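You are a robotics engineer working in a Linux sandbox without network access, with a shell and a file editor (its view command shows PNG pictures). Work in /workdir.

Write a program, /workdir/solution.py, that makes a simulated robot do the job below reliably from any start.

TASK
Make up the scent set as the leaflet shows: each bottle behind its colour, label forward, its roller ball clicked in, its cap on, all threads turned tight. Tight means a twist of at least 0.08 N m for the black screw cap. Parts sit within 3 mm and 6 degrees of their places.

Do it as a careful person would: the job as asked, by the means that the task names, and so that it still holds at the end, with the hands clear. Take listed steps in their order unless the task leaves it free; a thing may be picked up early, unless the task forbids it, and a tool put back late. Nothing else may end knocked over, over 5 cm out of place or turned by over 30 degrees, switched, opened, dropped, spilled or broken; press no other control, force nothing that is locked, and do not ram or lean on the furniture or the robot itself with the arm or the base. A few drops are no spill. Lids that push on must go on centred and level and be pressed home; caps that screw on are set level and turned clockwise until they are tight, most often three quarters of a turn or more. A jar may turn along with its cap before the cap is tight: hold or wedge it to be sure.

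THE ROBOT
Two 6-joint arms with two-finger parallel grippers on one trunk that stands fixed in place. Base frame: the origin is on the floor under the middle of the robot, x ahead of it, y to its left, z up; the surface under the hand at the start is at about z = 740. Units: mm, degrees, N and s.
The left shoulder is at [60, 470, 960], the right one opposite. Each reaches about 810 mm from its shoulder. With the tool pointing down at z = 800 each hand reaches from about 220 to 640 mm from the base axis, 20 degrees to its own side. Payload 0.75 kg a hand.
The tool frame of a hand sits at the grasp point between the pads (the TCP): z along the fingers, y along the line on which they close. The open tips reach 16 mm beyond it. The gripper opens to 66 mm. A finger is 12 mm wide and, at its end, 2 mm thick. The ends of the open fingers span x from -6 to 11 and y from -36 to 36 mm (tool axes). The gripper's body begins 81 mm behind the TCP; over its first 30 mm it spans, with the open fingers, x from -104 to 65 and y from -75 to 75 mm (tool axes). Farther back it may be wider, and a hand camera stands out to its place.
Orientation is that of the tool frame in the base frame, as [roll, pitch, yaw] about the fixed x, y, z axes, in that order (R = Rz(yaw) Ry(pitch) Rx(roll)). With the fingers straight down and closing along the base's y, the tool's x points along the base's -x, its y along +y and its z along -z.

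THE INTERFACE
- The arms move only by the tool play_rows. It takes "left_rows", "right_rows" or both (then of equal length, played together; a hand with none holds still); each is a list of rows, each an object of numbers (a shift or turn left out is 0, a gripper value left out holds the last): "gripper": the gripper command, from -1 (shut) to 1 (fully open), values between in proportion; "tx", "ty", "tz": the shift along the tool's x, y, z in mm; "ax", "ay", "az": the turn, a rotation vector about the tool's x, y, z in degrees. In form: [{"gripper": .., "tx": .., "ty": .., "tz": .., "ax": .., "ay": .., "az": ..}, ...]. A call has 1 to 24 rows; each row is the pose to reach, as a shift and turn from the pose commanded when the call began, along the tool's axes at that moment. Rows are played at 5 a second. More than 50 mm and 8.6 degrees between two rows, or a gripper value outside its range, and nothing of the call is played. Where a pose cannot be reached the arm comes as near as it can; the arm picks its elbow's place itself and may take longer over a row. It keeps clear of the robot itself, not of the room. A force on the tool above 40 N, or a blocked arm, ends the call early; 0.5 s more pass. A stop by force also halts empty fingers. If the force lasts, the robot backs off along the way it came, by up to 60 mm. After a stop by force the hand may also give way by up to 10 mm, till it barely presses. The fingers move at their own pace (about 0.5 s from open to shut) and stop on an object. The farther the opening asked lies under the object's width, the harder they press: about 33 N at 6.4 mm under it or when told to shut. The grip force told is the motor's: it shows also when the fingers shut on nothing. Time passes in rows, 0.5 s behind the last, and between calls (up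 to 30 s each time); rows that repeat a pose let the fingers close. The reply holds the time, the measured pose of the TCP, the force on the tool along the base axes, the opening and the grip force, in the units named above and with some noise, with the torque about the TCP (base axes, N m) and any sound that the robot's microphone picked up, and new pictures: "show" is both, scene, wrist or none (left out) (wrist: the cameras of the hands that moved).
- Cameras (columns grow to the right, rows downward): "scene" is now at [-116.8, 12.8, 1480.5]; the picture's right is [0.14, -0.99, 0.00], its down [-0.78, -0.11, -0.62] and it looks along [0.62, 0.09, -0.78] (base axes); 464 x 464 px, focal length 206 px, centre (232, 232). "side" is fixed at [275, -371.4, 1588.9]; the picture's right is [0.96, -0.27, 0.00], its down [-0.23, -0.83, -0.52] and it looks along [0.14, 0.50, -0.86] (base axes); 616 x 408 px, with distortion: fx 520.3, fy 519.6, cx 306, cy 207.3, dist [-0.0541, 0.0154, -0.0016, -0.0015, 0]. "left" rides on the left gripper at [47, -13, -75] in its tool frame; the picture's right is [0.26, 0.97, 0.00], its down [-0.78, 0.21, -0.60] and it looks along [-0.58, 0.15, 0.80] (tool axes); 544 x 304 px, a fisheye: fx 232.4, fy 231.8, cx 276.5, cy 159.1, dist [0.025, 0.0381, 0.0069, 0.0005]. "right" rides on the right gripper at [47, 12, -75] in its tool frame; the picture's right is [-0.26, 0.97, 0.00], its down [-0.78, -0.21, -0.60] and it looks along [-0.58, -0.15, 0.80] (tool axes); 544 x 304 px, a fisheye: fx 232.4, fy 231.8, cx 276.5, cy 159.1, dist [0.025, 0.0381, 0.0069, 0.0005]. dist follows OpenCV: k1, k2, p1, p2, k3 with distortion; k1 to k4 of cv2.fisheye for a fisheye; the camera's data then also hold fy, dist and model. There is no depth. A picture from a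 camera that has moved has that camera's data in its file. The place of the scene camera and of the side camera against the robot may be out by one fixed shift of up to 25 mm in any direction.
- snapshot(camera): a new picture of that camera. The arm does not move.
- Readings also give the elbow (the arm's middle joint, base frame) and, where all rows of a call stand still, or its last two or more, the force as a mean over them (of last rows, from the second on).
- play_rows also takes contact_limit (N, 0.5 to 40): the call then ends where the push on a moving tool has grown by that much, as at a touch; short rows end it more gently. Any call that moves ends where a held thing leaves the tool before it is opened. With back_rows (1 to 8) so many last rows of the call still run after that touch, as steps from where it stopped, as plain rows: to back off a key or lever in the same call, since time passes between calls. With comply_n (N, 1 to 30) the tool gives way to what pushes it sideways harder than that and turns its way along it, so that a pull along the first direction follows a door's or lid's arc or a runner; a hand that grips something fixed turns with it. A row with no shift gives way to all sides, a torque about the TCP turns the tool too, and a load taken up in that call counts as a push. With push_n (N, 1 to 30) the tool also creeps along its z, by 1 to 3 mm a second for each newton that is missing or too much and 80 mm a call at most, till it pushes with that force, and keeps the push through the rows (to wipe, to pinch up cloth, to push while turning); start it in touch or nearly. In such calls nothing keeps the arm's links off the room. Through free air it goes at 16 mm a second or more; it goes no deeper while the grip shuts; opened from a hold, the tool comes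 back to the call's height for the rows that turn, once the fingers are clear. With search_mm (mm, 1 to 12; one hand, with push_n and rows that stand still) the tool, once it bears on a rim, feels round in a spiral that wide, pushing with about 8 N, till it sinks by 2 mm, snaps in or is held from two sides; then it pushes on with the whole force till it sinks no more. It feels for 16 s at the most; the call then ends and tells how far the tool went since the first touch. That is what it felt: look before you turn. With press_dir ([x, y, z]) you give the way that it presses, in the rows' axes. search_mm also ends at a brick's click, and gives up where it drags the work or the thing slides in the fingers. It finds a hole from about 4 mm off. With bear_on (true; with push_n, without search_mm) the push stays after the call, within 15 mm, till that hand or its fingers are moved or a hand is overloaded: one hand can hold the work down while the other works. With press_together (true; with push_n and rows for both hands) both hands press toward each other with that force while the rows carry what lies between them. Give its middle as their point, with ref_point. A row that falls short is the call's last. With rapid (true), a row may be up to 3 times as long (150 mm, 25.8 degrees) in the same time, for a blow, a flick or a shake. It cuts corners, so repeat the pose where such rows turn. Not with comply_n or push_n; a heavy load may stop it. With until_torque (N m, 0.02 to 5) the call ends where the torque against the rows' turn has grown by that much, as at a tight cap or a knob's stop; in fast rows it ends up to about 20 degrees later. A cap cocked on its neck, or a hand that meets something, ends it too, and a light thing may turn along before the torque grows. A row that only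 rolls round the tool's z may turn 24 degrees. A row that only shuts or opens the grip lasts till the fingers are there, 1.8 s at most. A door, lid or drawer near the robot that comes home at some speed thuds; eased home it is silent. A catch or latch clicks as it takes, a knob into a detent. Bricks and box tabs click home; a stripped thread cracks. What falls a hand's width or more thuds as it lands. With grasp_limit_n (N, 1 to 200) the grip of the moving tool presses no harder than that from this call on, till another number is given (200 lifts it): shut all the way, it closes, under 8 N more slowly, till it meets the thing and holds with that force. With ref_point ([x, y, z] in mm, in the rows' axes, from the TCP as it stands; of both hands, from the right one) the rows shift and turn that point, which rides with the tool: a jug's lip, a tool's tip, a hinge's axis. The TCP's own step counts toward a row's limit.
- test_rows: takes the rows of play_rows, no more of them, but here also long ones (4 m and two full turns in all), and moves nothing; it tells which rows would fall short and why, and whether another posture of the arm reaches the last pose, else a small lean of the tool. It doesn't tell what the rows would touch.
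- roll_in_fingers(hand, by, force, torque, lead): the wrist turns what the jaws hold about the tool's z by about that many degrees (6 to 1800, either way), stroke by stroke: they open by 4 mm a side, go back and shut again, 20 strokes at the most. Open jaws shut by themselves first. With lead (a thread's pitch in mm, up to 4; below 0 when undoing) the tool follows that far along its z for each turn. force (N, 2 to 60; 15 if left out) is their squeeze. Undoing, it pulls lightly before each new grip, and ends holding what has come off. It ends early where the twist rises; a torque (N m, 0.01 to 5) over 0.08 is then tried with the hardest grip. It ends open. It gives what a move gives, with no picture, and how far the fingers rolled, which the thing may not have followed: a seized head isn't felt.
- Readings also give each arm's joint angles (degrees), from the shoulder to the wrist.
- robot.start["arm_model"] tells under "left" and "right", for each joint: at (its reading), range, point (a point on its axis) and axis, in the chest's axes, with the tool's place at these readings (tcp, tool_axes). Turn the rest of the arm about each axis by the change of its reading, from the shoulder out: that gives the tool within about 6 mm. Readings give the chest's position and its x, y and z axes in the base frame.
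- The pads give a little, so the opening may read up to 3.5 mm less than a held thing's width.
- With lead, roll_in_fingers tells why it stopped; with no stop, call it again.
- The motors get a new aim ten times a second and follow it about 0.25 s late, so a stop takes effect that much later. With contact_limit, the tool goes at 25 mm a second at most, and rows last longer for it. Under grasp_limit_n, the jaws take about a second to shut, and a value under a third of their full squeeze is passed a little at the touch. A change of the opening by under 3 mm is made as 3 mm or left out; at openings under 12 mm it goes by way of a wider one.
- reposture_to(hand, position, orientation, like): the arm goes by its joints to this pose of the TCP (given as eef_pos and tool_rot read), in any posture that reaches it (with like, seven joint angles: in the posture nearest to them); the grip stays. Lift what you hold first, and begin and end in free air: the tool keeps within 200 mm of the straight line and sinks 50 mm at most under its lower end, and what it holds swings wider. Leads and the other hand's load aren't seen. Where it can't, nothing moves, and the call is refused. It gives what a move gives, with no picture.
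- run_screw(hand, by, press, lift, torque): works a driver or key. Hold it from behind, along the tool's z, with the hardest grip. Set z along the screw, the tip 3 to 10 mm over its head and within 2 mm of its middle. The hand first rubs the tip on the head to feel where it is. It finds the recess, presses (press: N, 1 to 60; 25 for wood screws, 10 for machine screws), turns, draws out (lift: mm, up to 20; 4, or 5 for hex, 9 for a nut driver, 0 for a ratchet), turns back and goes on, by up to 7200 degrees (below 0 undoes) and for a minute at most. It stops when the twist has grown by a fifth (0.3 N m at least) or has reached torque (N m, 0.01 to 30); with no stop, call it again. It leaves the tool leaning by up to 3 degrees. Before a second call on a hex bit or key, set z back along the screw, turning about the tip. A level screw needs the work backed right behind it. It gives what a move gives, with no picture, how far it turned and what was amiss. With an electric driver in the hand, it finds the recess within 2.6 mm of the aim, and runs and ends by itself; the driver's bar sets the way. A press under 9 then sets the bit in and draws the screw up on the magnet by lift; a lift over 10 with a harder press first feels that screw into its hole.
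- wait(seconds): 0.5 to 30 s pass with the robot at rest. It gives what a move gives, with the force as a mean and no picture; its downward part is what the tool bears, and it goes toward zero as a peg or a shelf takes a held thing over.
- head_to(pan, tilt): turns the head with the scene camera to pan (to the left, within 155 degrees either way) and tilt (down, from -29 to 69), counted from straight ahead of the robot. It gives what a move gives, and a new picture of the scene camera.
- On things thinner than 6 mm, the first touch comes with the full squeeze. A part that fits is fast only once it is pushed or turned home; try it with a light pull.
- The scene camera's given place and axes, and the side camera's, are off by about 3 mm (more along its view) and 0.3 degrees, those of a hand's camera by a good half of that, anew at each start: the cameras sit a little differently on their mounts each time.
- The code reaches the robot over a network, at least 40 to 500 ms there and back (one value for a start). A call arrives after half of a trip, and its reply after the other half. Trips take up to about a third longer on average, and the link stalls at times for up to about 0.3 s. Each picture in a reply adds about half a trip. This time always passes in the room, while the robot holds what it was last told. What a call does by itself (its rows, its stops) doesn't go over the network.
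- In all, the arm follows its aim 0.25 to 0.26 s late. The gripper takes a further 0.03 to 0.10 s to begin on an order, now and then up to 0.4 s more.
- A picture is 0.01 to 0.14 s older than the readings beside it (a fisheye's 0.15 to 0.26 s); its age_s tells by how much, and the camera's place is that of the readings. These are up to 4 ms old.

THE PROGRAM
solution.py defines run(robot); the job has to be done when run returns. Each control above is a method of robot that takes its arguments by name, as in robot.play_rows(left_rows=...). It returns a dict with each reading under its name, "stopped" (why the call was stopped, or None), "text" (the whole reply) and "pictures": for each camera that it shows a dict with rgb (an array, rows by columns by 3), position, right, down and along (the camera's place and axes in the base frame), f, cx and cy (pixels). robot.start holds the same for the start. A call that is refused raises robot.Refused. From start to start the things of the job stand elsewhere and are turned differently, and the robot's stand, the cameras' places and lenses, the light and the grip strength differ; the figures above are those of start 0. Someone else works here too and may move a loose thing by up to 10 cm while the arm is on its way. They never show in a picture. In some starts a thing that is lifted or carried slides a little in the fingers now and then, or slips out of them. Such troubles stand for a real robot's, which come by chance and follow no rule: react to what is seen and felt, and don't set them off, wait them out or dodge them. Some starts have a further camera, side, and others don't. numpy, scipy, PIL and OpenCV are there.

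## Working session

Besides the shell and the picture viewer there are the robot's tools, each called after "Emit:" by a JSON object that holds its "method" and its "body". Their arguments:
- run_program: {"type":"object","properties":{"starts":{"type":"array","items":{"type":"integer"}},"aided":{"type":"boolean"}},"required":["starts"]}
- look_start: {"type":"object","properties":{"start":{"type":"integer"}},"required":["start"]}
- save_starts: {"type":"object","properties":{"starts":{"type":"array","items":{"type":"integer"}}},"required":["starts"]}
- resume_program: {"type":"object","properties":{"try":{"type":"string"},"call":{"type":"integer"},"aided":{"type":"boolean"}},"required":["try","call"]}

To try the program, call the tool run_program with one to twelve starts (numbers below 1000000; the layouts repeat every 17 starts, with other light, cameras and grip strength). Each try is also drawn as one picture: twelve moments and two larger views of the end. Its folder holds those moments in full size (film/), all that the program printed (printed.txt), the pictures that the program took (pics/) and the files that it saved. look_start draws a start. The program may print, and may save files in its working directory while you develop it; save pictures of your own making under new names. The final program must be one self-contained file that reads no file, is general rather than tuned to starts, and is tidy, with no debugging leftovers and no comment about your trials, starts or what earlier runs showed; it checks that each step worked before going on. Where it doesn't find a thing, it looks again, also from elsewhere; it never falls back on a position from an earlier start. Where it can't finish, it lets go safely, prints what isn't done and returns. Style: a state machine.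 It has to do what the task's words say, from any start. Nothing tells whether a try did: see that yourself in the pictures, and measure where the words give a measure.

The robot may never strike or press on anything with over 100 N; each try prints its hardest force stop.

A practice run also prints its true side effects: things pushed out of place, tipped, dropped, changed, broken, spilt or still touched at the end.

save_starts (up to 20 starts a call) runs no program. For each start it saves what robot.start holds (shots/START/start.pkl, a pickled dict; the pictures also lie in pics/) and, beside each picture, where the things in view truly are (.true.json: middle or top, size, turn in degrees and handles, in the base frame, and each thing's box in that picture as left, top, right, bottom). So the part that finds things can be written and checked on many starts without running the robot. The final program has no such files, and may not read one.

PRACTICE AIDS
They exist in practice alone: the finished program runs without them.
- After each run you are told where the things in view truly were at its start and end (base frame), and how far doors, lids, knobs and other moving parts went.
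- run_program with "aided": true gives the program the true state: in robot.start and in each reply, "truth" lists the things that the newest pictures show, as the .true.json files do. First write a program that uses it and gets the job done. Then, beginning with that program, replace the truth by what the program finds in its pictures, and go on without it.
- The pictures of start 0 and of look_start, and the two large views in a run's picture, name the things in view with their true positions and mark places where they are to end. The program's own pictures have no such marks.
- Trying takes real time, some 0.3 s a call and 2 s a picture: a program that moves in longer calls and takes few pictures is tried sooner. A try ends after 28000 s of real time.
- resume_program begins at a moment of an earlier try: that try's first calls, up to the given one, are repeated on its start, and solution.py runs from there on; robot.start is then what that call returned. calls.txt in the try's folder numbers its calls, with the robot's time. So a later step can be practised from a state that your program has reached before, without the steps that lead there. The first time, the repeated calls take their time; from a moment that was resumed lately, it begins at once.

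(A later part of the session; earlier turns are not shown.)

View /workdir/v/a.png

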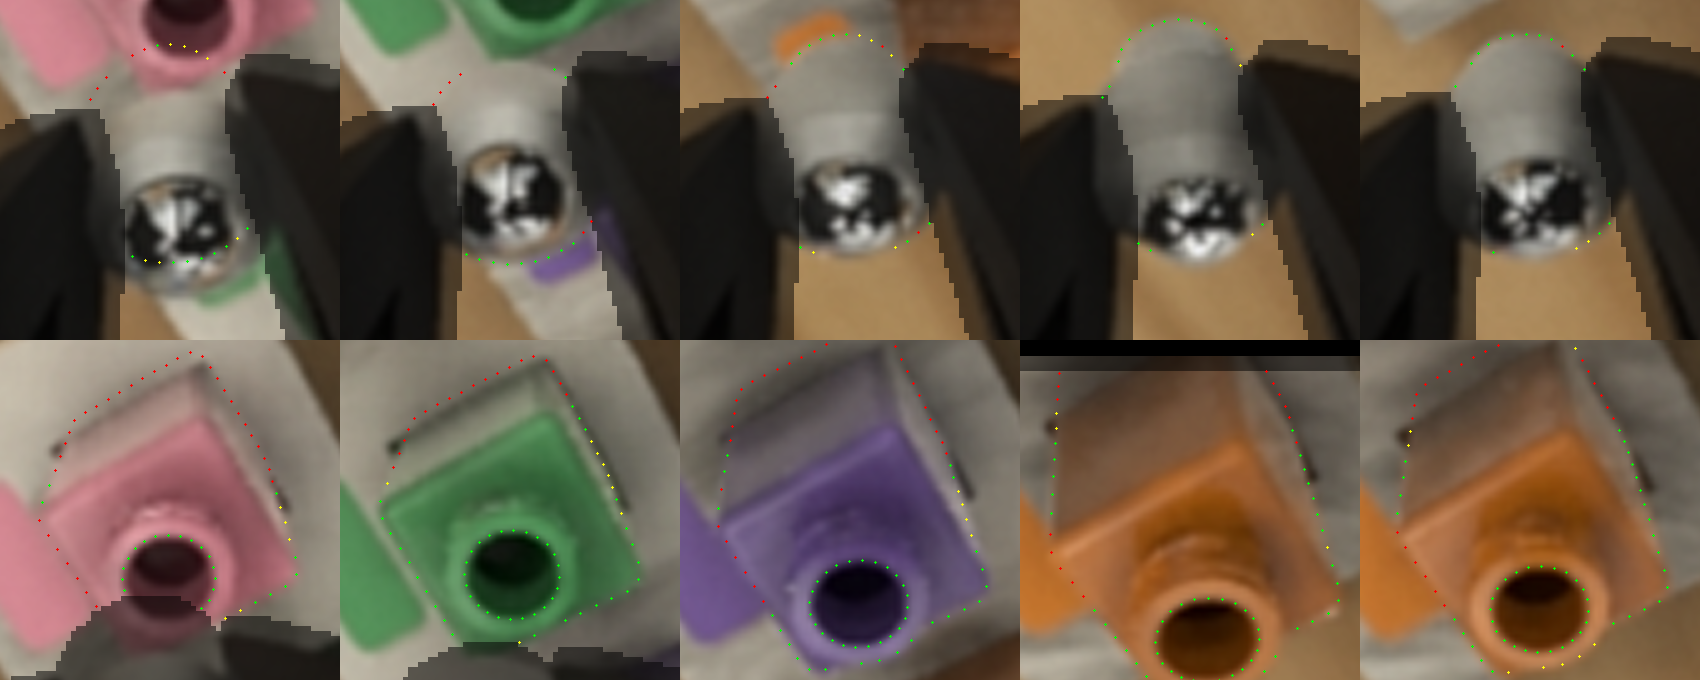

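```bash
cd /workdir && wc -l parts/*.py && cat parts/10_geometry.py parts/20_arm.py
```

```text
  108 parts/10_geometry.py
  261 parts/20_arm.py
  213 parts/30_vision.py
  195 parts/40_shapes.py
  133 parts/50_survey.py
  210 parts/55_parts.py
  247 parts/60_plan.py
  206 parts/65_hand.py
  433 parts/70_job.py
 2006 total
import copy
import itertools
import re
from collections import Counter, namedtuple
from dataclasses import dataclass

import cv2
import numpy as np
from scipy.linalg import block_diag
from scipy.spatial.transform import Rotation

# ---------------------------------------------------------------- geometry (mm and degrees)

X, Y, Z = np.eye(3)
RAD = np.pi / 180


def unit(v):
    v = np.asarray(v, float)
    return v / np.maximum(np.linalg.norm(v, axis=-1, keepdims=True), 1e-9)


def norm(v):
    return float(np.linalg.norm(v))


def wrap(angle):
    return (angle + 180) % 360 - 180


def rot(vector):
    """The rotation matrix of a rotation vector."""
    return cv2.Rodrigues(np.asarray(vector, float) * RAD)[0]


def turn_of(R):
    """The rotation vector of a rotation matrix."""
    return Rotation.from_matrix(R[:3, :3]).as_rotvec(degrees=True)


def angle_between(a, b):
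    return float(np.degrees(np.arccos(np.clip(unit(a) @ unit(b), -1, 1))))


def heading_of(v):
    return float(np.degrees(np.arctan2(v[1], v[0])))


def direction(heading):
    return np.array([np.cos(heading * RAD), np.sin(heading * RAD), 0])


def pose(p=(0, 0, 0), R=np.eye(3)):
    T = np.eye(4)
    T[:3, :3], T[:3, 3] = R[:3, :3], p
    return T


def inverse(T):
    return pose(-T[:3, :3].T @ T[:3, 3], T[:3, :3].T)


def apply(T, points):
    return np.asarray(points, float) @ T[:3, :3].T + T[:3, 3]


def shifted(T, shift):
    return pose(T[:3, 3] + shift, T)


def spun(T, angle):
    """T turned about its own z."""
    return T @ pose(R=rot(Z * angle))


def backed(T, distance):
    """T drawn back along its own z."""
    return T @ pose(-Z * distance)


def nudged(T, twist):
    """T shifted by twist[:3] and turned about its own origin by twist[3:], along the outer axes."""
    return pose(T[:3, 3] + twist[:3], rot(twist[3:]) @ T[:3, :3])


def twist_between(A, B):
    """The twist that nudges A into B."""
    return np.r_[B[:3, 3] - A[:3, 3], turn_of(B[:3, :3] @ A[:3, :3].T)]


def upright(p, yaw=0.0):
    return pose(p, rot(Z * yaw))


def tool_down(p, heading, lean=0.0):
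    """A tool pose whose camera faces the heading; lean swings the fingers forward from straight down."""
    return pose(p, rot(Z * heading) @ rot(-Y * lean) @ np.diag([-1.0, 1, -1]))


def ramp(value, low, high):
    """0 at low, 1 at high, in proportion between them."""
    return np.clip((value - low) / (high - low), 0, 1)


class Trouble(Exception):
    """A step did not work out."""


# ---------------------------------------------------------------- the arms

class Arm:
    """One arm. Its joints are springs with dry friction, so the command is led ahead of each joint's aim.

    Poses and joint angles are true ones: the readings plus the offsets that the Survey finds.
    """

    JOINTS = [0, 1, 3, 4, 5, 6]
    STIFFNESS = np.array([65, 240, 230, 15, 40, 10]) * RAD  # N m per degree
    FRICTION = np.array([0.12, 0.9, 0.28, 0.18, 0.25, 0.15])  # how far a sliding joint trails its command, in degrees
    SCATTER = np.array([0.08, 0.22, 0.3, 0.14, 0.2, 0.18])  # of where it comes to rest
    LIMITS = np.array([[-100, 120], [-60, 67], [33, 165], [-120, 120], [20, 120], [-170, 170]])
    FULL_OPENING = 66.0

    def __init__(self, robot, side):
        self.robot, self.side = robot, side
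        self.sign = 1 if side == "left" else -1
        start = robot.start
        model = start["arm_model"][side]
        chest = pose(start["chest position"], np.array(start["chest axes"]).T)
        self._zero = np.array(model["at"])[self.JOINTS]
        self._points = apply(chest, np.array(model["point"])[self.JOINTS])
        self._axes = unit(np.array(model["axis"])[self.JOINTS] @ chest[:3, :3].T)
        self._tool = chest @ pose(model["tcp"], Rotation.from_matrix(np.array(model["tool_axes"]).T).as_matrix())
        self.shoulder = self._points[1]
        self.clockwise = np.eye(6)[5] * np.sign(self._axes[5] @ self._tool[:3, 2])  # a degree of roll, seen from the wrist
        self.offsets, self.sounds = np.zeros(6), ""
        self.read(start)
        self.mount = inverse(self._read_pose) @ camera_pose(start["pictures"][side])
        self.eye = self.mount.copy()
        self.balance = white_balance(start["pictures"][side])
        self.command = self.reading.copy()
        self.sag, self.friction = np.zeros(6), self.FRICTION.copy()  # a joint rests at its command - sag -+ friction
        self._doubt = np.array([np.diag([1.0, (0.25 * friction) ** 2]) for friction in self.FRICTION])
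        self.opening = self.FULL_OPENING

    # kinematics

    def chain(self, q):
        """The tool pose at these joint angles, with each joint's point and axis."""
        R, p = np.eye(3), np.zeros(3)
        points, axes = np.empty((6, 3)), np.empty((6, 3))
        for i, (point, axis) in enumerate(zip(self._points, self._axes)):
            points[i], axes[i] = R @ point + p, R @ axis
            R = R @ rot(axis * (q[i] - self._zero[i]))
            p = points[i] - R @ point
        return pose(p, R) @ self._tool, points, axes

    def forward(self, q):
        return self.chain(q)[0]

    def jacobian(self, q, at=None):
        """The twist of the tool, about the TCP or the point given, for one degree of each joint."""
        T, points, axes = self.chain(q)
        return np.r_[np.cross(axes, (T[:3, 3] if at is None else at) - points).T * RAD, axes.T]

    def refine(self, T, q):
        """The joint angles near q that give the pose T, or None."""
        q = np.array(q, float)
        for _ in range(25):
            now, points, axes = self.chain(q)
            error = twist_between(now, T)
            if norm(error) < 0.01:
                return q
            J = np.r_[np.cross(axes, now[:3, 3] - points).T * RAD, axes.T]
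            step = np.linalg.solve(J.T @ J + 1e-3 * np.eye(6), J.T @ error)
            q += step * min(1, 20 / max(np.abs(step).max(), 1e-9))
        return None

    def solve(self, T):
        """The elbow-up joint angles for T, well inside the joints' ranges, or None."""
        wrist = T[:3, 3] - T[:3, 2] * norm(self._tool[:3, 3] - self._points[4]) - self.shoulder
        upper, fore = norm(self._points[2] - self._points[1]), norm(self._points[4] - self._points[2])
        span = norm(wrist)
        if not 120 < span < upper + fore - 8:
            return None
        crook = np.degrees(np.arccos(300 / upper))
        bend = np.degrees(np.arccos((span ** 2 - upper ** 2 - fore ** 2) / (2 * upper * fore)))
        rise = np.degrees(np.arccos((span ** 2 + upper ** 2 - fore ** 2) / (2 * span * upper)))
        q = np.array([-self.sign * heading_of(wrist), angle_between(wrist, Z) - rise - crook, bend + crook, 0, 0, 0])
        _, _, axes = self.chain(q)
        along, across = -self.sign * axes[3], axes[4]
        q[3] = self.sign * np.degrees(np.arctan2(-T[:3, 2] @ across, T[:3, 2] @ np.cross(across, along)))
        q[4] = angle_between(along, T[:3, 2])
        now, _, axes = self.chain(q)
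        q[5] = wrap(turn_of(T[:3, :3] @ now[:3, :3].T) @ axes[5])
        return self.within_range(self.refine(T, q))

    def within_range(self, q, slack=0.0):
        """These joint angles, or None if one of them is out of its range by more than the slack."""
        fits = q is not None and np.all((q > self.LIMITS[:, 0] - slack) & (q < self.LIMITS[:, 1] + slack))
        return q if fits else None

    # readings

    def read(self, reply):
        key = self.side + "_"
        turn = Rotation.from_euler("xyz", reply[key + "tool_rot"], degrees=True).as_matrix()
        self._read_pose = pose(reply[key + "eef_pos"], turn)
        self.reading = self.joints_for(self._read_pose, np.array(reply[key + "joint angles"])[self.JOINTS])
        self.width = reply[key + "width"]
        self.push = reply[key + "wrist_force"][2]  # how hard the tool presses down
        self.twist = float(-turn[:, 2] @ reply[key + "wrist_torque"])  # how hard it turns clockwise
        self.sounds += str(reply.get("heard") or "")

    def joints_for(self, read_pose, near):
        q = self.refine(read_pose, near)
        return np.array(near, float) if q is None else q

    @property
    def q(self):
        return self.reading + self.offsets

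    @property
    def T(self):
        return self.forward(self.q)

    @property
    def p(self):
        return self.T[:3, 3]

    def bias_for(self, force, at, torque=(0, 0, 0)):
        """How far the command has to lead the joints for the tool to exert this force at a point, and this torque."""
        return self.jacobian(self.q, at).T @ np.r_[np.asarray(force) / RAD / 1000, torque] / self.STIFFNESS

    # motion

    def play(self, commands, opening=None, **options):
        """Sends joint commands as rows. Tells whether all were played, which only a stop that was asked for may prevent."""
        if opening is not None:
            self.opening = float(np.clip(opening, 0, self.FULL_OPENING))
        for first in range(0, len(commands), 24):
            part = commands[first:first + 24]
            back = inverse(self.forward(self.command))
            rows = []
            for command in part:
                step = back @ self.forward(command)
                values = np.r_[step[:3, 3], turn_of(step)].tolist()
                rows.append(dict(zip(("tx", "ty", "tz", "ax", "ay", "az"), values)))
                if opening is not None:
                    rows[-1]["gripper"] = 2 * self.opening / self.FULL_OPENING - 1
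            reply = self.robot.play_rows(**{self.side + "_rows": rows}, **options)
            self.read(reply)
            self.command = np.array(part[-1])
            if reply["stopped"] or "out of reach" in reply["text"]:
                self.command = self.reading.copy()
                if "until_torque" in options and not re.search("force on the tool|left the tool|None", str(reply["stopped"])):
                    return False
                raise Trouble(f"the {self.side} arm fell short: {reply['stopped'] or 'out of reach'}")
        return True

    def follow(self, path, opening=None, bias=0.0, learn=True):
        """Takes the joints along a path of joint angles, leading each by its friction and by a bias."""
        start = at = self.q
        way, commands = np.zeros(6), []
        for q in np.array(path):
            moving = np.abs(q - at) > 0.02
            way, at = np.where(moving, np.sign(q - at), way), np.where(moving, q, at)
            commands.append(at - self.offsets + self.sag + way * self.friction + bias)
        commands = self._in_short_rows(commands)
        self.play(commands + commands[-1:], opening)
        if learn:
            self._learn_friction(way, norm(self.q - start))

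    def shift_command(self, change, **options):
        """Changes the joints' commands by so much, whatever strain they are under. Tells whether it got there."""
        commands = self._in_short_rows([self.command + change])
        return self.play(commands + commands[-1:], **options)

    def _in_short_rows(self, commands):
        rows, last = [], self.command
        for command in commands:
            step = twist_between(self.forward(last), self.forward(command))
            count = int(max(norm(step[:3]) / 47, norm(step[3:]) / 8.2, abs(command[5] - last[5]) / 8.2)) + 1
            rows += [last + (command - last) * (i + 1) / count for i in range(count)]
            last = command
        return rows

    def _learn_friction(self, way, travelled):
        """A Kalman step on each joint's sag and friction, which change with the posture."""
        for joint, doubt in enumerate(self._doubt):
            doubt += np.diag([1.0, 0.2 * self.FRICTION[joint]]) ** 2 * (0.015 * travelled + 0.15 * self.SCATTER[joint]) ** 2
            row = np.array([1.0, way[joint]])
            noise = self.SCATTER[joint] + (way[joint] == 0) * 3 * self.FRICTION[joint]
            gain = doubt @ row / (row @ doubt @ row + noise ** 2)
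            surprise = self.command[joint] - self.reading[joint] - self.sag[joint] - way[joint] * self.friction[joint]
            self.sag[joint] += gain[0] * surprise
            self.friction[joint] += gain[1] * surprise
            doubt -= np.outer(gain, row @ doubt)

    def line(self, goal, step=40.0, start=None):
        """The joint path of a straight move."""
        q = self.q if start is None else start
        T = self.forward(q)
        twist = twist_between(T, goal)
        count = int(max(norm(twist[:3]) / step, norm(twist[3:]) / 7.5)) + 1
        path = []
        for i in range(count):
            q = self.within_range(self.refine(nudged(T, twist * (i + 1) / count), q), slack=9)
            if q is None:
                raise Trouble(f"the {self.side} arm cannot make a straight move")
            path.append(q)
        return path

    def sweep(self, start, end, step=42.0):
        """The joint path from one posture to another that sags nowhere below its lower end."""
        fine = np.linspace(start, end, 61)
        poses = [self.forward(q) for q in fine]
        path, last, floor = [], poses[0], min(poses[0][2, 3], poses[-1][2, 3])
        for q, T, after in zip(fine[1:], poses[1:], poses[2:] + [None]):
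            ahead = None if after is None else twist_between(last, after)
            if ahead is None or norm(ahead[:3]) > step or norm(ahead[3:]) > 7.8:
                raised = self.refine(shifted(T, Z * (floor - T[2, 3])), q) if T[2, 3] < floor - 1 else None
                path.append(q if raised is None else raised)
                last = T
        return path

    def settle(self, goal, point, within, height, tries=8):
        """Brings a point of the tool to where the goal pose puts it, moving as few joints as will do.

        A joint sticks and then jumps, so a small change is made with a run-up, and as often as it takes to come out right.
        """
        scale = np.array([within, within, height, 1.8, 1.8, 1.5])
        weight = np.array([4, 4, 1, 1, 1, 1])
        aim = apply(goal, point)
        for attempt in range(tries + 1):
            q, now = self.q, apply(self.T, point)
            error = np.r_[aim - now, twist_between(self.T, goal)[3:]] / scale
            if max(norm(error[:2]), abs(error[2]), norm(error[3:5]), abs(error[5])) < 1:
                return True
            J = self.jacobian(q, now) / scale[:, None]
            for joints in ([4], [0], [0, 4], [0, 1, 4], [0, 1, 2, 4], [0, 1, 2, 3, 4, 5]):
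                change = np.zeros(6)
                change[joints] = np.linalg.lstsq(J[:, joints] * weight[:, None], error * weight, rcond=None)[0]
                left = error - J @ change
                if norm(left[:2]) < 0.5 and np.abs(left).max() < 0.8:
                    break
            change *= np.abs(change) > 0.4 * self.SCATTER
            run_up = np.where(np.abs(change) < 1.5 * self.SCATTER, np.sign(change) * 2 * self.SCATTER, 0)
            if attempt < tries:
                self.follow([q - run_up] * 2 + [q + change] if run_up.any() else [q + change])
        return False

    def dipped(self, q, depth):
        """The posture that lies this much lower by the shoulder alone, which leaves the other joints undisturbed."""
        return q - np.eye(6)[1] * depth / self.jacobian(q)[2, 1]

    def rest(self, opening=None):
        """Takes the strain out of the joints where they stand, and moves the fingers."""
        self.follow([self.q], opening, learn=False)

    def resync(self):
        """Makes the robot's command known again, after a call that moved it by itself. Only in free air."""
        T = self.forward(self.reading)
        angles = Rotation.from_matrix(T[:3, :3]).as_euler("xyz", degrees=True)
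        like = np.insert(self.reading, 2, 0).tolist()
        self.command = self.reading.copy()
        self.read(self.robot.reposture_to(hand=self.side, position=T[:3, 3].tolist(), orientation=angles.tolist(), like=like))
```

```bash
cd /workdir && cat parts/30_vision.py parts/40_shapes.py
```

```text
# ---------------------------------------------------------------- pictures

HUES = {"blue": (216, 17, 0.2), "green": (145, 38, 0.2), "purple": (260, 26, 0.19),  # middle, spread, least saturation
        "pink": (336, 28, 0.15), "orange": (24, 16, 0.55), "wood": (33, 16, 0.22)}
TINTS = {"like pink": (0.52, 0.32, 0.39), "like green": (0.2, 0.42, 0.27), "like purple": (0.3, 0.23, 0.45),
         "like orange": (0.57, 0.33, 0.14)}


def camera_pose(picture):
    axes = np.array([picture["right"], picture["down"], picture["along"]]).T
    return pose(picture["position"], Rotation.from_matrix(axes).as_matrix())


def white_balance(picture):
    """The gains that make the bright, nearly colourless things in a picture grey."""
    colour = cv2.GaussianBlur(picture["rgb"].astype(np.float32) / 255, (0, 0), 1.5)
    hue, saturation, value = cv2.split(cv2.cvtColor(colour, cv2.COLOR_RGB2HSV))
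    pale = (saturation < np.where(np.abs(hue - 210) < 40, 0.15, 0.28)) & (value > 0.3) & (value < 0.97)
    if pale.sum() < 300:
        return np.ones(3, np.float32)
    grey = np.median(colour[pale & (value >= np.percentile(value[pale], 85))], axis=0)
    return grey.mean() / grey


class View:
    """A picture with its camera. Cues are maps of how much each pixel looks like something."""

    def __init__(self, picture, arm=None):
        self.rgb, self.arm = picture["rgb"], arm
        self.focal = np.array([picture["f"], picture.get("fy", picture["f"])])
        self.centre = np.array([picture["cx"], picture["cy"]]) - 0.5
        self.fisheye = picture["dist"] if picture.get("model") == "fisheye" else None
        self.T = camera_pose(picture)
        colour = self.rgb.astype(np.float32) / 255 * (arm.balance if arm else white_balance(picture))
        self.linear = cv2.GaussianBlur(colour ** 2.2, (0, 0), 0.7)
        colour = cv2.GaussianBlur(colour, (0, 0), 0.9)
        self.hue, self.saturation, self.value = cv2.split(cv2.cvtColor(colour, cv2.COLOR_RGB2HSV))
        self.tones = np.log(colour + 0.1) * 1.5
        self._cues = {}
        self.free = np.zeros(self.value.shape, np.uint8)
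        self.free[3:-3, 3:-3] = 1
        if arm:
            self.reading = arm.joints_for(self.T @ inverse(arm.mount), arm.reading)
            self.width = arm.width
            self.refresh()
            self._mask_hand()
        table = (self.cue("wood") > 0.5) & (self.value > 0.15) & (self.free > 0)
        board = (self.cue("blue") > 0.5) & (self.value > 0.15) & (self.free > 0)
        levels = np.r_[self.value[table], 1.2 * self.value[board]]
        self.exposure = float(np.median(levels)) if len(levels) > 200 else 0.5

    def refresh(self):
        """Places a hand's camera by the newest calibration."""
        self.T = self.arm.forward(self.reading + self.arm.offsets) @ self.arm.eye

    def in_hand(self):
        """The same view in the tool's axes."""
        view = copy.copy(self)
        view.T = self.arm.eye
        return view

    @property
    def eye(self):
        return self.T[:3, 3]

    @property
    def tool(self):
        return self.T @ inverse(self.arm.eye)

    def _mask_hand(self):
        rim = np.zeros_like(self.free)
        cv2.circle(rim, tuple(int(c) for c in self.centre), int(1.16 * self.focal[0]), 1, -1)
        fingers = np.zeros_like(self.free)
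        for side, piece in itertools.product((-1, 1), FINGER):
            self.paint(fingers, apply(self.tool, (piece + Y * self.width / 2) * [1, side, 1]))
        self.free &= rim & ~cv2.dilate(fingers, np.ones((7, 7), np.uint8))

    def project(self, points):
        P = (points - self.eye) @ self.T[:3, :3]
        if self.fisheye is None:
            return P[..., :2] / np.maximum(P[..., 2:], 1) * self.focal + self.centre
        off_axis = np.hypot(P[..., 0], P[..., 1]) + 1e-9
        angle = np.minimum(np.arctan2(off_axis, P[..., 2]), 1.7)
        return P[..., :2] * (self._bent(angle) / off_axis)[..., None] * self.focal + self.centre

    def _bent(self, angle):
        k, square = self.fisheye, angle * angle
        return angle * (1 + square * (k[0] + square * (k[1] + square * (k[2] + square * k[3]))))

    def on_level(self, pixels, z):
        """Where the rays through these pixels meet the height z."""
        m = (np.asarray(pixels, float) - self.centre) / self.focal
        if self.fisheye is not None:
            radius = np.linalg.norm(m, axis=-1, keepdims=True) + 1e-9
            angles = np.linspace(0, 1.5, 300)
            m = m * np.tan(np.interp(radius, self._bent(angles), angles)) / radius
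        rays = np.concatenate([m, np.ones_like(m[..., :1])], -1) @ self.T[:3, :3].T
        return self.eye + rays * (z - self.eye[2]) / np.minimum(rays[..., 2:], -1e-3)

    def cue(self, name):
        if name not in self._cues:
            if name in HUES:
                middle, spread, least = HUES[name]
                cue = ramp(np.abs(wrap(self.hue - middle)), spread + 5, spread - 5)
                cue = cue * ramp(self.saturation, least - 0.06, least + 0.06) * ramp(self.value, 0.05, 0.1)
            elif name in TINTS:
                cue = -3 * np.sqrt(3) * (self.tones - np.log(np.array(TINTS[name], np.float32) + 0.1) * 1.5).std(axis=-1)
            elif name == "white":
                cue = ramp(self.saturation, 0.27, 0.15) * ramp(self.value / self.exposure, 0.45, 0.75)
            elif name == "plain":
                cue = -4 * self.saturation
            elif name == "black":
                chroma = self.saturation * self.value / self.exposure
                cue = ramp(self.value / self.exposure, 0.8, 0.6) * ramp(chroma, 0.17, 0.09)
            else:
                cue = -np.log(self.value + 0.03) * 1.5
            self._cues[name] = cue.astype(np.float32)
        return self._cues[name]

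    def sample(self, image, points):
        """The image's values at these points in the room; 0 outside the picture."""
        pixels = self.project(points).astype(np.float32)
        blend = cv2.INTER_LINEAR if image.dtype.kind == "f" else cv2.INTER_NEAREST
        values = cv2.remap(image, pixels.reshape(-1, pixels.shape[-2], 2), None, blend)
        return values.reshape(pixels.shape[:-1] + image.shape[2:])

    def paint(self, mask, corners):
        """Marks the pixels that a convex body covers."""
        points, _ = silhouette(corners, self.eye, 6.0)
        cv2.fillPoly(mask, [np.clip(self.project(points), -2000, 2000).round().astype(np.int32)], 1)

    def free_of(self, bodies):
        """The free pixels that none of these convex bodies covers."""
        covered = np.zeros_like(self.free)
        for corners in bodies:
            self.paint(covered, corners)
        return self.free & ~cv2.dilate(covered, np.ones((5, 5), np.uint8))

    def find_edges(self, points, normals, cue, reach, free):
        """Looks along each normal for the place where a cue ends.

        Returns how far off it lies in pixels, whether it could be seen, and whether it was found.
        """
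        pixel = normals * np.linalg.norm(points - self.eye, axis=1, keepdims=True) / self.focal[0]
        steps = np.arange(-reach - 2, reach + 2.01, 0.5)
        line = points[:, None] + pixel[:, None] * steps[:, None]
        visible = self.sample(free, line) > 0
        profile = self.sample(self.tones if cue == "any" else self.cue(cue), line)
        fall = (profile[:, :-8] + profile[:, 2:-6] - profile[:, 6:-2] - profile[:, 8:]) / 2
        fall = (np.linalg.norm(fall, axis=-1) if cue == "any" else fall) * (visible[:, :-8] & visible[:, 8:])
        best = np.argmax(fall * np.exp(-0.3 * (steps[4:-4] / reach) ** 2), axis=1)
        rows = np.arange(len(points))
        offset, found = steps[4:-4][best], fall[rows, best] > 0.3
        if reach <= 3:
            offset = offset + self._sharpest(points + pixel * offset[:, None], pixel)
        return offset, visible[:, len(steps) // 2], found

    def _sharpest(self, points, pixel):
        """How far from each point, to a fraction of a pixel, the colour changes fastest."""
        steps = np.arange(-2.5, 2.51, 0.5)
        line = points[:, None] + pixel[:, None] * steps[:, None]
        colours = self.sample(self.linear, line)
        slope = np.einsum("nsc,nc->ns", colours[:, 2:] - colours[:, :-2], colours[:, -2] - colours[:, 1])
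        peak, rows = np.argmax(slope[:, 1:-1], axis=1) + 1, np.arange(len(points))
        a, b, c = slope[rows, peak - 1], slope[rows, peak], slope[rows, peak + 1]
        return steps[1:-1][peak] + 0.5 * np.clip(0.5 * (a - c) / np.minimum(a - 2 * b + c, -1e-12), -1, 1)


def hull_edges(corners, eye):
    """The edges that outline a convex body as seen from the eye, with the outward normals of their sight planes."""
    rays = unit(corners - eye)
    axis = max((-Z, unit(rays.mean(0))), key=lambda a: (rays @ a).min())
    side = unit(np.cross(axis, X if abs(axis[0]) < 0.9 else Y))
    flat = np.c_[rays @ side, rays @ np.cross(axis, side)] / np.maximum(rays @ axis, 1e-3)[:, None]
    order = cv2.convexHull((flat * 1000).astype(np.float32), returnPoints=False).ravel()
    a, b = corners[order], corners[np.roll(order, -1)]
    normals = unit(np.cross(a - eye, b - eye))
    return a, b, -normals * np.sign(normals @ (corners.mean(0) - eye))[:, None]


def silhouette(corners, eye, spacing):
    """Evenly spaced points on a convex body's outline, with their outward normals."""
    a, b, normals = hull_edges(corners, eye)
    lengths = np.linalg.norm(np.cross(b - a, unit((a + b) / 2 - eye)), axis=1) + 1e-9
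    ends = np.cumsum(lengths)
    count = max(12, int(ends[-1] / spacing))
    along = (np.arange(count) + 0.5) * ends[-1] / count
    i = np.searchsorted(ends, along)
    return b[i] + (a - b)[i] * ((ends[i] - along) / lengths[i])[:, None], normals[i]


def covered_by(corners, eye, points, margin):
    """Which points lie, as seen from the eye, within a convex body's outline grown by the margin."""
    return ((points - eye) @ hull_edges(corners, eye)[2].T).max(axis=-1) < margin


def robust_step(rows, offsets, scale, covariance, moved):
    """One step of a fit with a Gaussian prior, from which the fit has moved already. Outliers are given no weight."""
    step = np.zeros(len(covariance))
    prior = np.linalg.inv(covariance)
    for width in (4, 2, 1, 1):
        weights = 1 / (1 + ((offsets - rows @ step) / (scale * width)) ** 2) ** 2 / max(scale, 0.8) ** 2
        information = prior + rows.T @ (rows * weights[:, None])
        step = np.linalg.solve(information, rows.T @ (weights * offsets) - prior @ moved)
    return step, np.linalg.inv(information)


def twist_rows(view, points, normals, origin):
    """How many pixels each edge point moves along its normal for a twist about the origin."""
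    pixels = view.focal[0] / np.linalg.norm(points - view.eye, axis=1, keepdims=True)
    return np.c_[normals, np.cross(points - origin, normals) * RAD] * pixels


# ---------------------------------------------------------------- the shapes of things

def box(length, width, bottom, top):
    return np.array([[x * length / 2, y * width / 2, z] for x in (-1, 1) for y in (-1, 1) for z in (bottom, top)])


def rounded_box(width, height, radius):
    ways = unit([way for way in itertools.product((0, 1, 2), repeat=3) if max(way) == 2])
    core = box(width - 2 * radius, width - 2 * radius, radius, height - radius)
    return np.vstack([corner + radius * ways * np.sign(corner - core.mean(0)) for corner in core])


def taper(*sections):
    return np.array([[x, y, z] for z, xs, ys in sections for x in xs for y in ys], float)


def ring(radius, z, count=24):
    angles = np.arange(count) * 2 * np.pi / count
    return np.c_[radius * np.cos(angles), radius * np.sin(angles), np.full(count, z)]


def turned(*profile):
    """The corners of a round body, from (radius, height) pairs."""
    return np.vstack([ring(radius, z) for radius, z in profile])


def rectangle(centre, a, b, spacing=3.0, corner=2.0):
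    """Points along a rectangle with the half sides a and b, short of its corners, with tangents and outward ways."""
    points, tangents, outward = [], [], []
    for along, across in ((a, b), (a, -b), (b, a), (b, -a)):
        half = norm(along) - corner
        for t in np.linspace(-half, half, max(2, round(2 * half / spacing) + 1)):
            points.append(centre + across + unit(along) * t)
            tangents.append(unit(along))
            outward.append(unit(across))
    return np.array(points), np.array(tangents), np.array(outward)


def circle(radius, z, count=24):
    outward = ring(1, 0, count)
    return ring(radius, z, count), np.cross(Z, outward), outward


class Shape:
    """Convex bodies and flat markings, each with the cue that ends at its outline."""

    def __init__(self, bodies, markings=()):
        self.bodies = bodies  # (corners, cue)
        self.markings = markings  # (points, tangents, outward ways, cue, the normal of their face)

    def corners(self, T):
        return [apply(T, corners) for corners, _ in self.bodies]

    def outlined_by(self, cue):
        return Shape([(corners, old and cue) for corners, old in self.bodies], self.markings)

    def edges(self, T, eye, spacing):
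        """The visible edges as (points, normals, cue)."""
        bodies, edges = self.corners(T), []
        for corners, (_, cue) in zip(bodies, self.bodies):
            if cue:
                points, normals = silhouette(corners, eye, spacing)
                keep = np.ones(len(points), bool)
                for other in bodies:
                    if other is not corners:
                        keep &= ~covered_by(other, eye, points, 0.3)
                edges.append((points[keep], normals[keep], cue))
        for points, tangents, outward, cue, face in self.markings:
            points = apply(T, points)
            keep = unit(eye - points) @ (T[:3, :3] @ face) > 0.25
            normals = unit(np.cross(points - eye, tangents @ T[:3, :3].T))
            normals *= np.sign(np.sum(normals * (outward @ T[:3, :3].T), axis=1, keepdims=True))
            edges.append((points[keep], normals[keep], cue))
        return [edge for edge in edges if len(edge[0])]

    def measure(self, view, T, reach, free, spacing=None, sunk=0.0):
        """The edge points that were found, their normals and offsets, and how many were in sight.

        sunk is how much of the shape's foot is hidden in a hole.
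        """
        spacing = spacing or 2.5 * norm(T[:3, 3] - view.eye) / view.focal[0]
        points, normals, offsets, in_sight = [np.empty((0, 3))], [np.empty((0, 3))], [np.empty(0)], 0
        for P, N, cue in self.edges(T, view.eye, spacing):
            offset, visible, found = view.find_edges(P, N, cue, reach, free)
            shown = (P - T[:3, 3]) @ T[:3, 2] > (sunk - 0.3 if sunk else -np.inf)
            found &= shown
            points.append(P[found])
            normals.append(N[found])
            offsets.append(offset[found])
            in_sight += int(np.sum(visible & shown | found))
        return np.vstack(points), np.vstack(normals), np.concatenate(offsets), in_sight

    def fit(self, T, sights, spread, reaches=(8, 4, 2, 2), about=None, sunk=0.0):
        """Fits the pose to the sights, each a view and its free pixels; spread is how far off T may be.

        Returns the pose and the share of the edges in sight that agree with it.
        """
        pivot = pose(T[:3, 3] if about is None else about)
        prior, change, now = np.diag(np.square(np.maximum(spread, 0.01))), np.zeros(6), T
        for reach in reaches:
            rows, offsets, in_sight = [], [], 0
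            for view, free in sights:
                points, normals, offset, count = self.measure(view, now, reach, free, sunk=sunk)
                rows.append(twist_rows(view, points, normals, pivot[:3, 3] + change[:3]))
                offsets.append(offset)
                in_sight += count
            rows, offsets = np.vstack(rows), np.concatenate(offsets)
            step, _ = robust_step(rows, offsets, reach / 4, prior, change)
            change += step
            now = nudged(pivot, change) @ inverse(pivot) @ T
        return now, np.sum(np.abs(offsets - rows @ step) < 1.2) / max(in_sight, 16)


class Solid:
    """A box with rounded upright edges, as a thing to keep clear of. Its origin lies on its z axis."""

    def __init__(self, T, length, width, bottom, top, corner=0.0):
        self.back, self.corner = inverse(T @ pose(Z * (bottom + top) / 2)), corner
        self.half = np.array([length / 2 - corner, width / 2 - corner, (top - bottom) / 2])
        self.centre, self.radius = inverse(self.back)[:3, 3], norm([length, width, top - bottom]) / 2

    def distance(self, points):
        d = np.abs(apply(self.back, points)) - self.half
        side = np.linalg.norm(np.maximum(d[..., :2], 0), axis=-1) + np.minimum(d[..., :2].max(-1), 0) - self.corner
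        return np.hypot(np.maximum(side, 0), np.maximum(d[..., 2], 0)) + np.minimum(np.maximum(side, d[..., 2]), 0)


FINGER = [taper((16, (-1.5, 8.5), (0, 2)), (-35, (-19.4, 18.9), (4.8, 23.6))),  # tool axes; y from the tip's inner face
          taper((-35, (-19.4, 18.9), (4.8, 23.6)), (-43, (-23, 25), (5.5, 27)), (-66, (-31, 29), (7, 28)))]

COLOURS = ("pink", "green", "purple", "orange")  # along the block, as the leaflet shows
STEPS = ("standing it in its pocket", "clicking its roller ball in", "screwing its cap tight")
TIGHT = 0.17  # the wrist's twist in N m that leaves, beyond its own friction, well over the 0.08 N m that is asked for
TABLE_Z = 740.0
WORKPLACE = (265.0, -25.0)  # where both hands reach all of the block's pockets

BOARD_DEPTH, BOARD_LENGTH, BOARD_HEIGHT = 190.0, 600.0, 12.0
BOARD = Shape([(box(BOARD_DEPTH, BOARD_LENGTH, -BOARD_HEIGHT, 0), "blue")])  # origin on its top; x away from the robot
RACK_ON_BOARD, RACK_LENGTH, RACK_WIDTH, RACK_HEIGHT = pose([0, -180, 0]), 174.0, 30.0, 11.0

BLOCK_LENGTH, BLOCK_WIDTH, BLOCK_HEIGHT, POCKET_DEPTH = 232.0, 72.0, 34.0, 24.0
POCKETS = {colour: np.array([(i - 1.5) * 55, 9, 0]) for i, colour in enumerate(COLOURS)}
PATCHES = {colour: np.array([(i - 1.5) * 55, -22.2, 0]) for i, colour in enumerate(COLOURS)}
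BLOCK = Shape([(box(BLOCK_LENGTH, BLOCK_WIDTH, -BLOCK_HEIGHT, 0), None)],  # origin on its top; its front is -y
              [(*rectangle(POCKETS[c], X * 15.05, Y * 15.05), "shade", Z) for c in COLOURS]
              + [(*rectangle(PATCHES[c], X * 15.4, Y * 7.05, corner=4), c, Z) for c in COLOURS]
              + [(*rectangle(np.zeros(3), X * BLOCK_LENGTH / 2, Y * BLOCK_WIDTH / 2, 8), "white", Z)])


@dataclass(eq=False)
class Kind:
    """One kind of part. Its origin is the middle of its foot and its z points up its axis."""

    name: str
    shape: Shape
    cue: str
    count: int
    height: float
    radius: float
    aliases: list  # the changes of pose that leave its outline as it is
    pinches: tuple  # the heights at which the fingers may take it, the best first
    steepest: int  # how far the tool may lean from its axis while it is put in place
    depth: float  # how far above its place it meets the rim that it has to pass
    overhead: float  # how far above its place it is held for a look at that place

    @property
    def round(self):
        return len(self.aliases) < 4


NECK_TOP, SHOULDER, PLUG = 75.0, 62.0, 8.0


def bottle(colour):
    shape = Shape([(rounded_box(28, SHOULDER, 3), "like " + colour),  # its label is on the -y face
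                   (turned((8.5, SHOULDER), (8.5, 74.5), (8, NECK_TOP)), "like " + colour)],
                  [(*circle(5.9, NECK_TOP), "shade", Z)])
    return Kind(f"{colour} bottle", shape, colour, count=1, height=NECK_TOP, radius=14.0,
                aliases=[upright(np.zeros(3), yaw) for yaw in (0, 90, 180, 270)],
                pinches=(46.0,), steepest=36, depth=POCKET_DEPTH, overhead=46.0)


BOTTLES = {colour: bottle(colour) for colour in COLOURS}
ROLLER = Kind("roller ball", Shape([(turned((4.6, 0), (5.55, 1), (5.55, PLUG)), "plain"),
                                    (turned((8, PLUG), (8, 17.6), (5, 21)), "plain"),
                                    (turned((4.6, 21), (3.5, 22.6), (2, 23.6), (0.1, 24)), None)]),
              "white", count=4, height=24.0, radius=8.0, aliases=[pose()],
              pinches=(13.5, 15.0, 16.0), steepest=36, depth=PLUG, overhead=40.0)
CAP = Kind("cap", Shape([(turned((12.9, 0), (12.9, 31.8), (11.7, 33)), "black")]),
           "black", count=4, height=33.0, radius=12.7, aliases=[pose(), pose(Z * 33, rot(Y * 180))],
           pinches=(18.0,), steepest=12, depth=12.5, overhead=54.0)
LABEL_POINTS = np.array([[x, -14, z] for x in np.linspace(-8, 8, 5) for z in np.linspace(33, 53, 6)])
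MOUTH_POINTS = np.vstack([ring(2.5, 0, 8), ring(5.5, 0, 16), ring(11.2, 0, 24)])  # first the opening, then its rim
```

```bash
cd /workdir && cat parts/65_hand.py
```

```text
# ---------------------------------------------------------------- handling

class Hand:
    """An arm with its camera and with the part that it holds."""

    def __init__(self, arm, planner):
        self.arm, self.planner, self.bench = arm, planner, planner.bench
        self.held, self.in_hand = None, None  # the part, and its pose in the tool's axes
        self.parked = False

    def look(self):
        return View(self.arm.robot.snapshot(camera=self.arm.side)["pictures"][self.arm.side], self.arm)

    def go(self, path, opening=None, learn=True):
        """Follows a joint path."""
        self.parked = False
        self.arm.follow(path, opening, learn=learn)
        if self.held and not self.holds():
            raise Trouble(f"the {self.held.kind.name} is no longer between the fingers")

    def move(self, goal, step=40.0, opening=None):
        self.go(self.arm.line(goal, step), opening)

    def travel(self, goal, opening=None):
        """Goes to a pose, over whatever stands in between."""
        body = hand_points(max(self.arm.width, opening or 0))
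        if self.held:
            body = np.vstack([body] + self.held.kind.shape.corners(self.in_hand))
        up, across, down = self.planner.route(self.arm, goal, body, 25.0 if self.held else 42.0)
        if up:
            self.go(up)
        self.go(across, opening)
        if down:
            self.move(goal)

    def park(self):
        if not self.parked:
            self.travel(parking(self.arm))
            self.parked = True

    def view_of(self, point, distance, heading, lean=0.0):
        """A view of a point from about this far beyond the fingers; None if the arm cannot get there."""
        goal = self.planner.viewpoint(self.arm, point, np.array([-0.15 * distance, 0, distance]), heading, lean)
        if goal is None:
            return None
        self.travel(goal, None if self.held else Arm.FULL_OPENING)
        return self.look()

    def heading_to(self, point):
        return heading_of(point - self.arm.shoulder)

    # holding

    @property
    def load(self):
        """The pose of the held part."""
        return self.arm.T @ self.in_hand

    @property
    def lean(self):
        return angle_between(self.arm.T[:3, 2], -Z)

    def holds(self):
        return self.arm.width > 7

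    def close_on(self, tool, width, clearance, height=2.5):
        """Comes down along the tool's axis, centring the fingers before they pass the thing's top, and shuts them."""
        arm = self.arm
        self.move(backed(tool, clearance), step=15)
        arm.settle(backed(tool, clearance), PINCH, within=2.0, height=5.0)
        self.move(tool, step=9)
        arm.settle(tool, PINCH, within=1.2, height=height, tries=12)
        arm.rest(0)
        if not width - 6 < arm.width < width + 2.5:
            raise Trouble(f"the fingers closed to {arm.width:.0f} mm on a thing of {width:.0f} mm")

    def take(self, part, grip):
        """Grips a part that has just been seen."""
        kind = part.kind
        self.close_on(part.T @ grip, 2 * kind.radius, kind.height - kind.pinches[0] + 10, 1.5 if kind is ROLLER else 2.5)
        in_hand = inverse(self.arm.T) @ part.T
        self.held, self.in_hand = part, shifted(in_hand, -Y * apply(in_hand, apply(grip, PINCH))[1])

    def see_held(self, view):
        """Measures how the part sits between the fingers, where it may have slid or swivelled."""
        shape, sights = self.held.kind.shape.outlined_by("any"), [(view.in_hand(), view.free)]
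        T, score = shape.fit(self.in_hand, sights, [1.5, 0.4, 0.7, 1, 2, 1.5], (4, 2, 2), PINCH)
        down, kept = -self.arm.T[2, :3], score
        for slide, swivel in itertools.product((0, 3, 6), (0, -10, 10)) if score < 0.8 else ():
            guess = nudged(pose(PINCH), np.r_[slide * down, Y * swivel]) @ pose(-PINCH) @ self.in_hand
            other, agreement = shape.fit(guess, sights, [2.5, 0.4, 2.5, 1, 6, 1.5], (8, 4, 2, 2), PINCH)
            if agreement > max(score, kept + 0.12):
                T, score = other, agreement
        print("  held", round(kept, 2), round(score, 2), twist_between(self.in_hand, T))
        self.in_hand = T

    def release(self):
        """Opens the fingers a little and backs away. A held part keeps the pose in which it was left."""
        arm = self.arm
        if self.held:
            self.held.T, self.held = self.load, None
        if arm.opening == 0:
            arm.rest()
            arm.rest(arm.width + 2 * FINGER_GAP + 2)
        self.back_away()

    def back_away(self):
        arm = self.arm
        for goal in (backed(arm.T, HOVER), shifted(arm.T, Z * 35)):
            if arm.within_range(arm.refine(goal, arm.q), slack=8) is not None:
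                return self.move(goal, step=15)

    # putting in place

    def tool_for(self, target):
        """The tool pose that puts the held part at the target; a round part keeps the turn about its axis that it has."""
        if self.held.kind.round:
            target = pose(target[:3, 3], rot(np.cross(self.load[:3, 2], target[:3, 2]) / RAD) @ self.load[:3, :3])
        return target @ inverse(self.in_hand)

    def height_over(self, target):
        return self.load[2, 3] - target[2, 3]

    def sink(self, depth, rows=4):
        """Goes down by the shoulder alone, so that a part which meets a rim stays where it is."""
        self.go(list(np.linspace(self.arm.q, self.arm.dipped(self.arm.q, depth), rows + 1)[1:]), learn=False)

    def dip(self, target, start, end, within):
        """Centres the held part a little higher than start over the target, and sinks it to end. Returns the height reached."""
        arm = self.arm
        posture = arm.line(shifted(self.tool_for(target), Z * start))[-1]
        above = arm.forward(arm.dipped(posture, -5))
        self.move(above, step=6)
        arm.settle(above, self.in_hand[:3, 3], within, height=2.0)
        print("  above", self.load[:3, 3] - (above @ self.in_hand)[:3, 3])
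        self.sink(self.height_over(target) - end)
        print("  dipped", self.load[:3, 3] - target[:3, 3], arm.push)
        return self.height_over(target)

    def press(self):
        """Presses the held part straight down, harder by steps, until it snaps home or the force is all that is allowed."""
        arm, foot = self.arm, self.load[:3, 3]
        self.sink(3, rows=1)
        for _ in range(12):
            print("  press", self.load[:3, 3] - foot, arm.push, arm.sounds)
            if "snap" in arm.sounds or arm.push > 35:
                break
            arm.shift_command(arm.bias_for(-Z * min(6, 0.8 * (37 - arm.push)), foot))

    def screw(self):
        """Turns the held cap clockwise under a light push, for one stroke of the wrist. Tells whether it came tight."""
        arm = self.arm

        def room():
            return STROKE / 2 - arm.clockwise @ arm.q

        self.sink(3, rows=1)
        while room() > 5:
            arm.shift_command(arm.clockwise * room(), until_torque=0.1)
            twists = [0.0, 0.0, arm.twist]
            while max(twists[-3:]) > 0.11 and room() > -5:
                print("  twist", room(), twists[-1], arm.command - arm.reading)
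                if twists[-1] > 0.33 or min(twists[-3:]) > TIGHT:
                    arm.shift_command(arm.clockwise * (arm.clockwise @ (arm.reading - arm.command) - 5))
                    return True
                arm.shift_command(arm.clockwise * 3)
                twists.append(arm.twist)
        return False

    def drag(self, grip, path):
        """Slides the block, which the fingers hold by a wall, along places (x, y, yaw)."""
        arm, poses = self.arm, self.bench.survey.poses
        metric, effort, index = np.array([1, 1, 60 * RAD]), 4.0, 0  # a turn counts as the way that the block's weight goes
        tilt = turn_of(poses["block"][:3, :3] @ rot(-Z * heading_of(poses["block"][:3, 0])))
        held = inverse(arm.T) @ poses["block"]

        def place():
            block = arm.T @ held
            return np.r_[block[:2, 3], path[index][2] + wrap(heading_of(block[:3, 0]) - path[index][2])]

        try:
            for _ in range(3 * len(path)):
                now = place()
                while index < len(path) - 1 and norm((path[index] - now) * metric) < 18:
                    index += 1
                step = (path[index] - now) * metric
                if norm(step) < 8 or effort > 20 or arm.width < 15:
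                    break
                way, block, site = unit(step), arm.T @ held, apply(inverse(held), PINCH)
                goal = now + way * min(norm(step), 25) / metric
                goal = pose([*goal[:2], 0], rot(tilt * (1 - index / len(path))) @ rot(Z * goal[2]))
                pinch = np.r_[apply(goal, site)[:2], apply(block, site)[2] - 1.5]
                pull = effort * way * min(1, norm(step) / 20)
                path_of_arm = arm.line(shifted(goal @ grip, pinch - apply(goal @ grip, PINCH)), 8)
                arm.follow(path_of_arm, bias=arm.bias_for([*pull[:2], 0], block[:3, 3], Z * pull[2] * 0.06), learn=False)
                gone = (place() - now) * metric @ way
                effort = max(0.0, effort + np.clip((min(norm(step), 25) - gone) / 8, -3, 2))
                view = self.look()
                seen, score = BLOCK.fit(arm.T @ held, [(view, view.free)], [2, 2, 2, 4, 4, 3], (10, 5, 2, 2), apply(arm.T, PINCH))
                print("  drag", index, len(path), place(), block[2, 3], gone, effort, score, turn_of(arm.T @ inverse(seen @ grip)))
                if score > 0.6:
                    held = inverse(arm.T) @ seen
        finally:
            poses["block"] = arm.T @ held
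```

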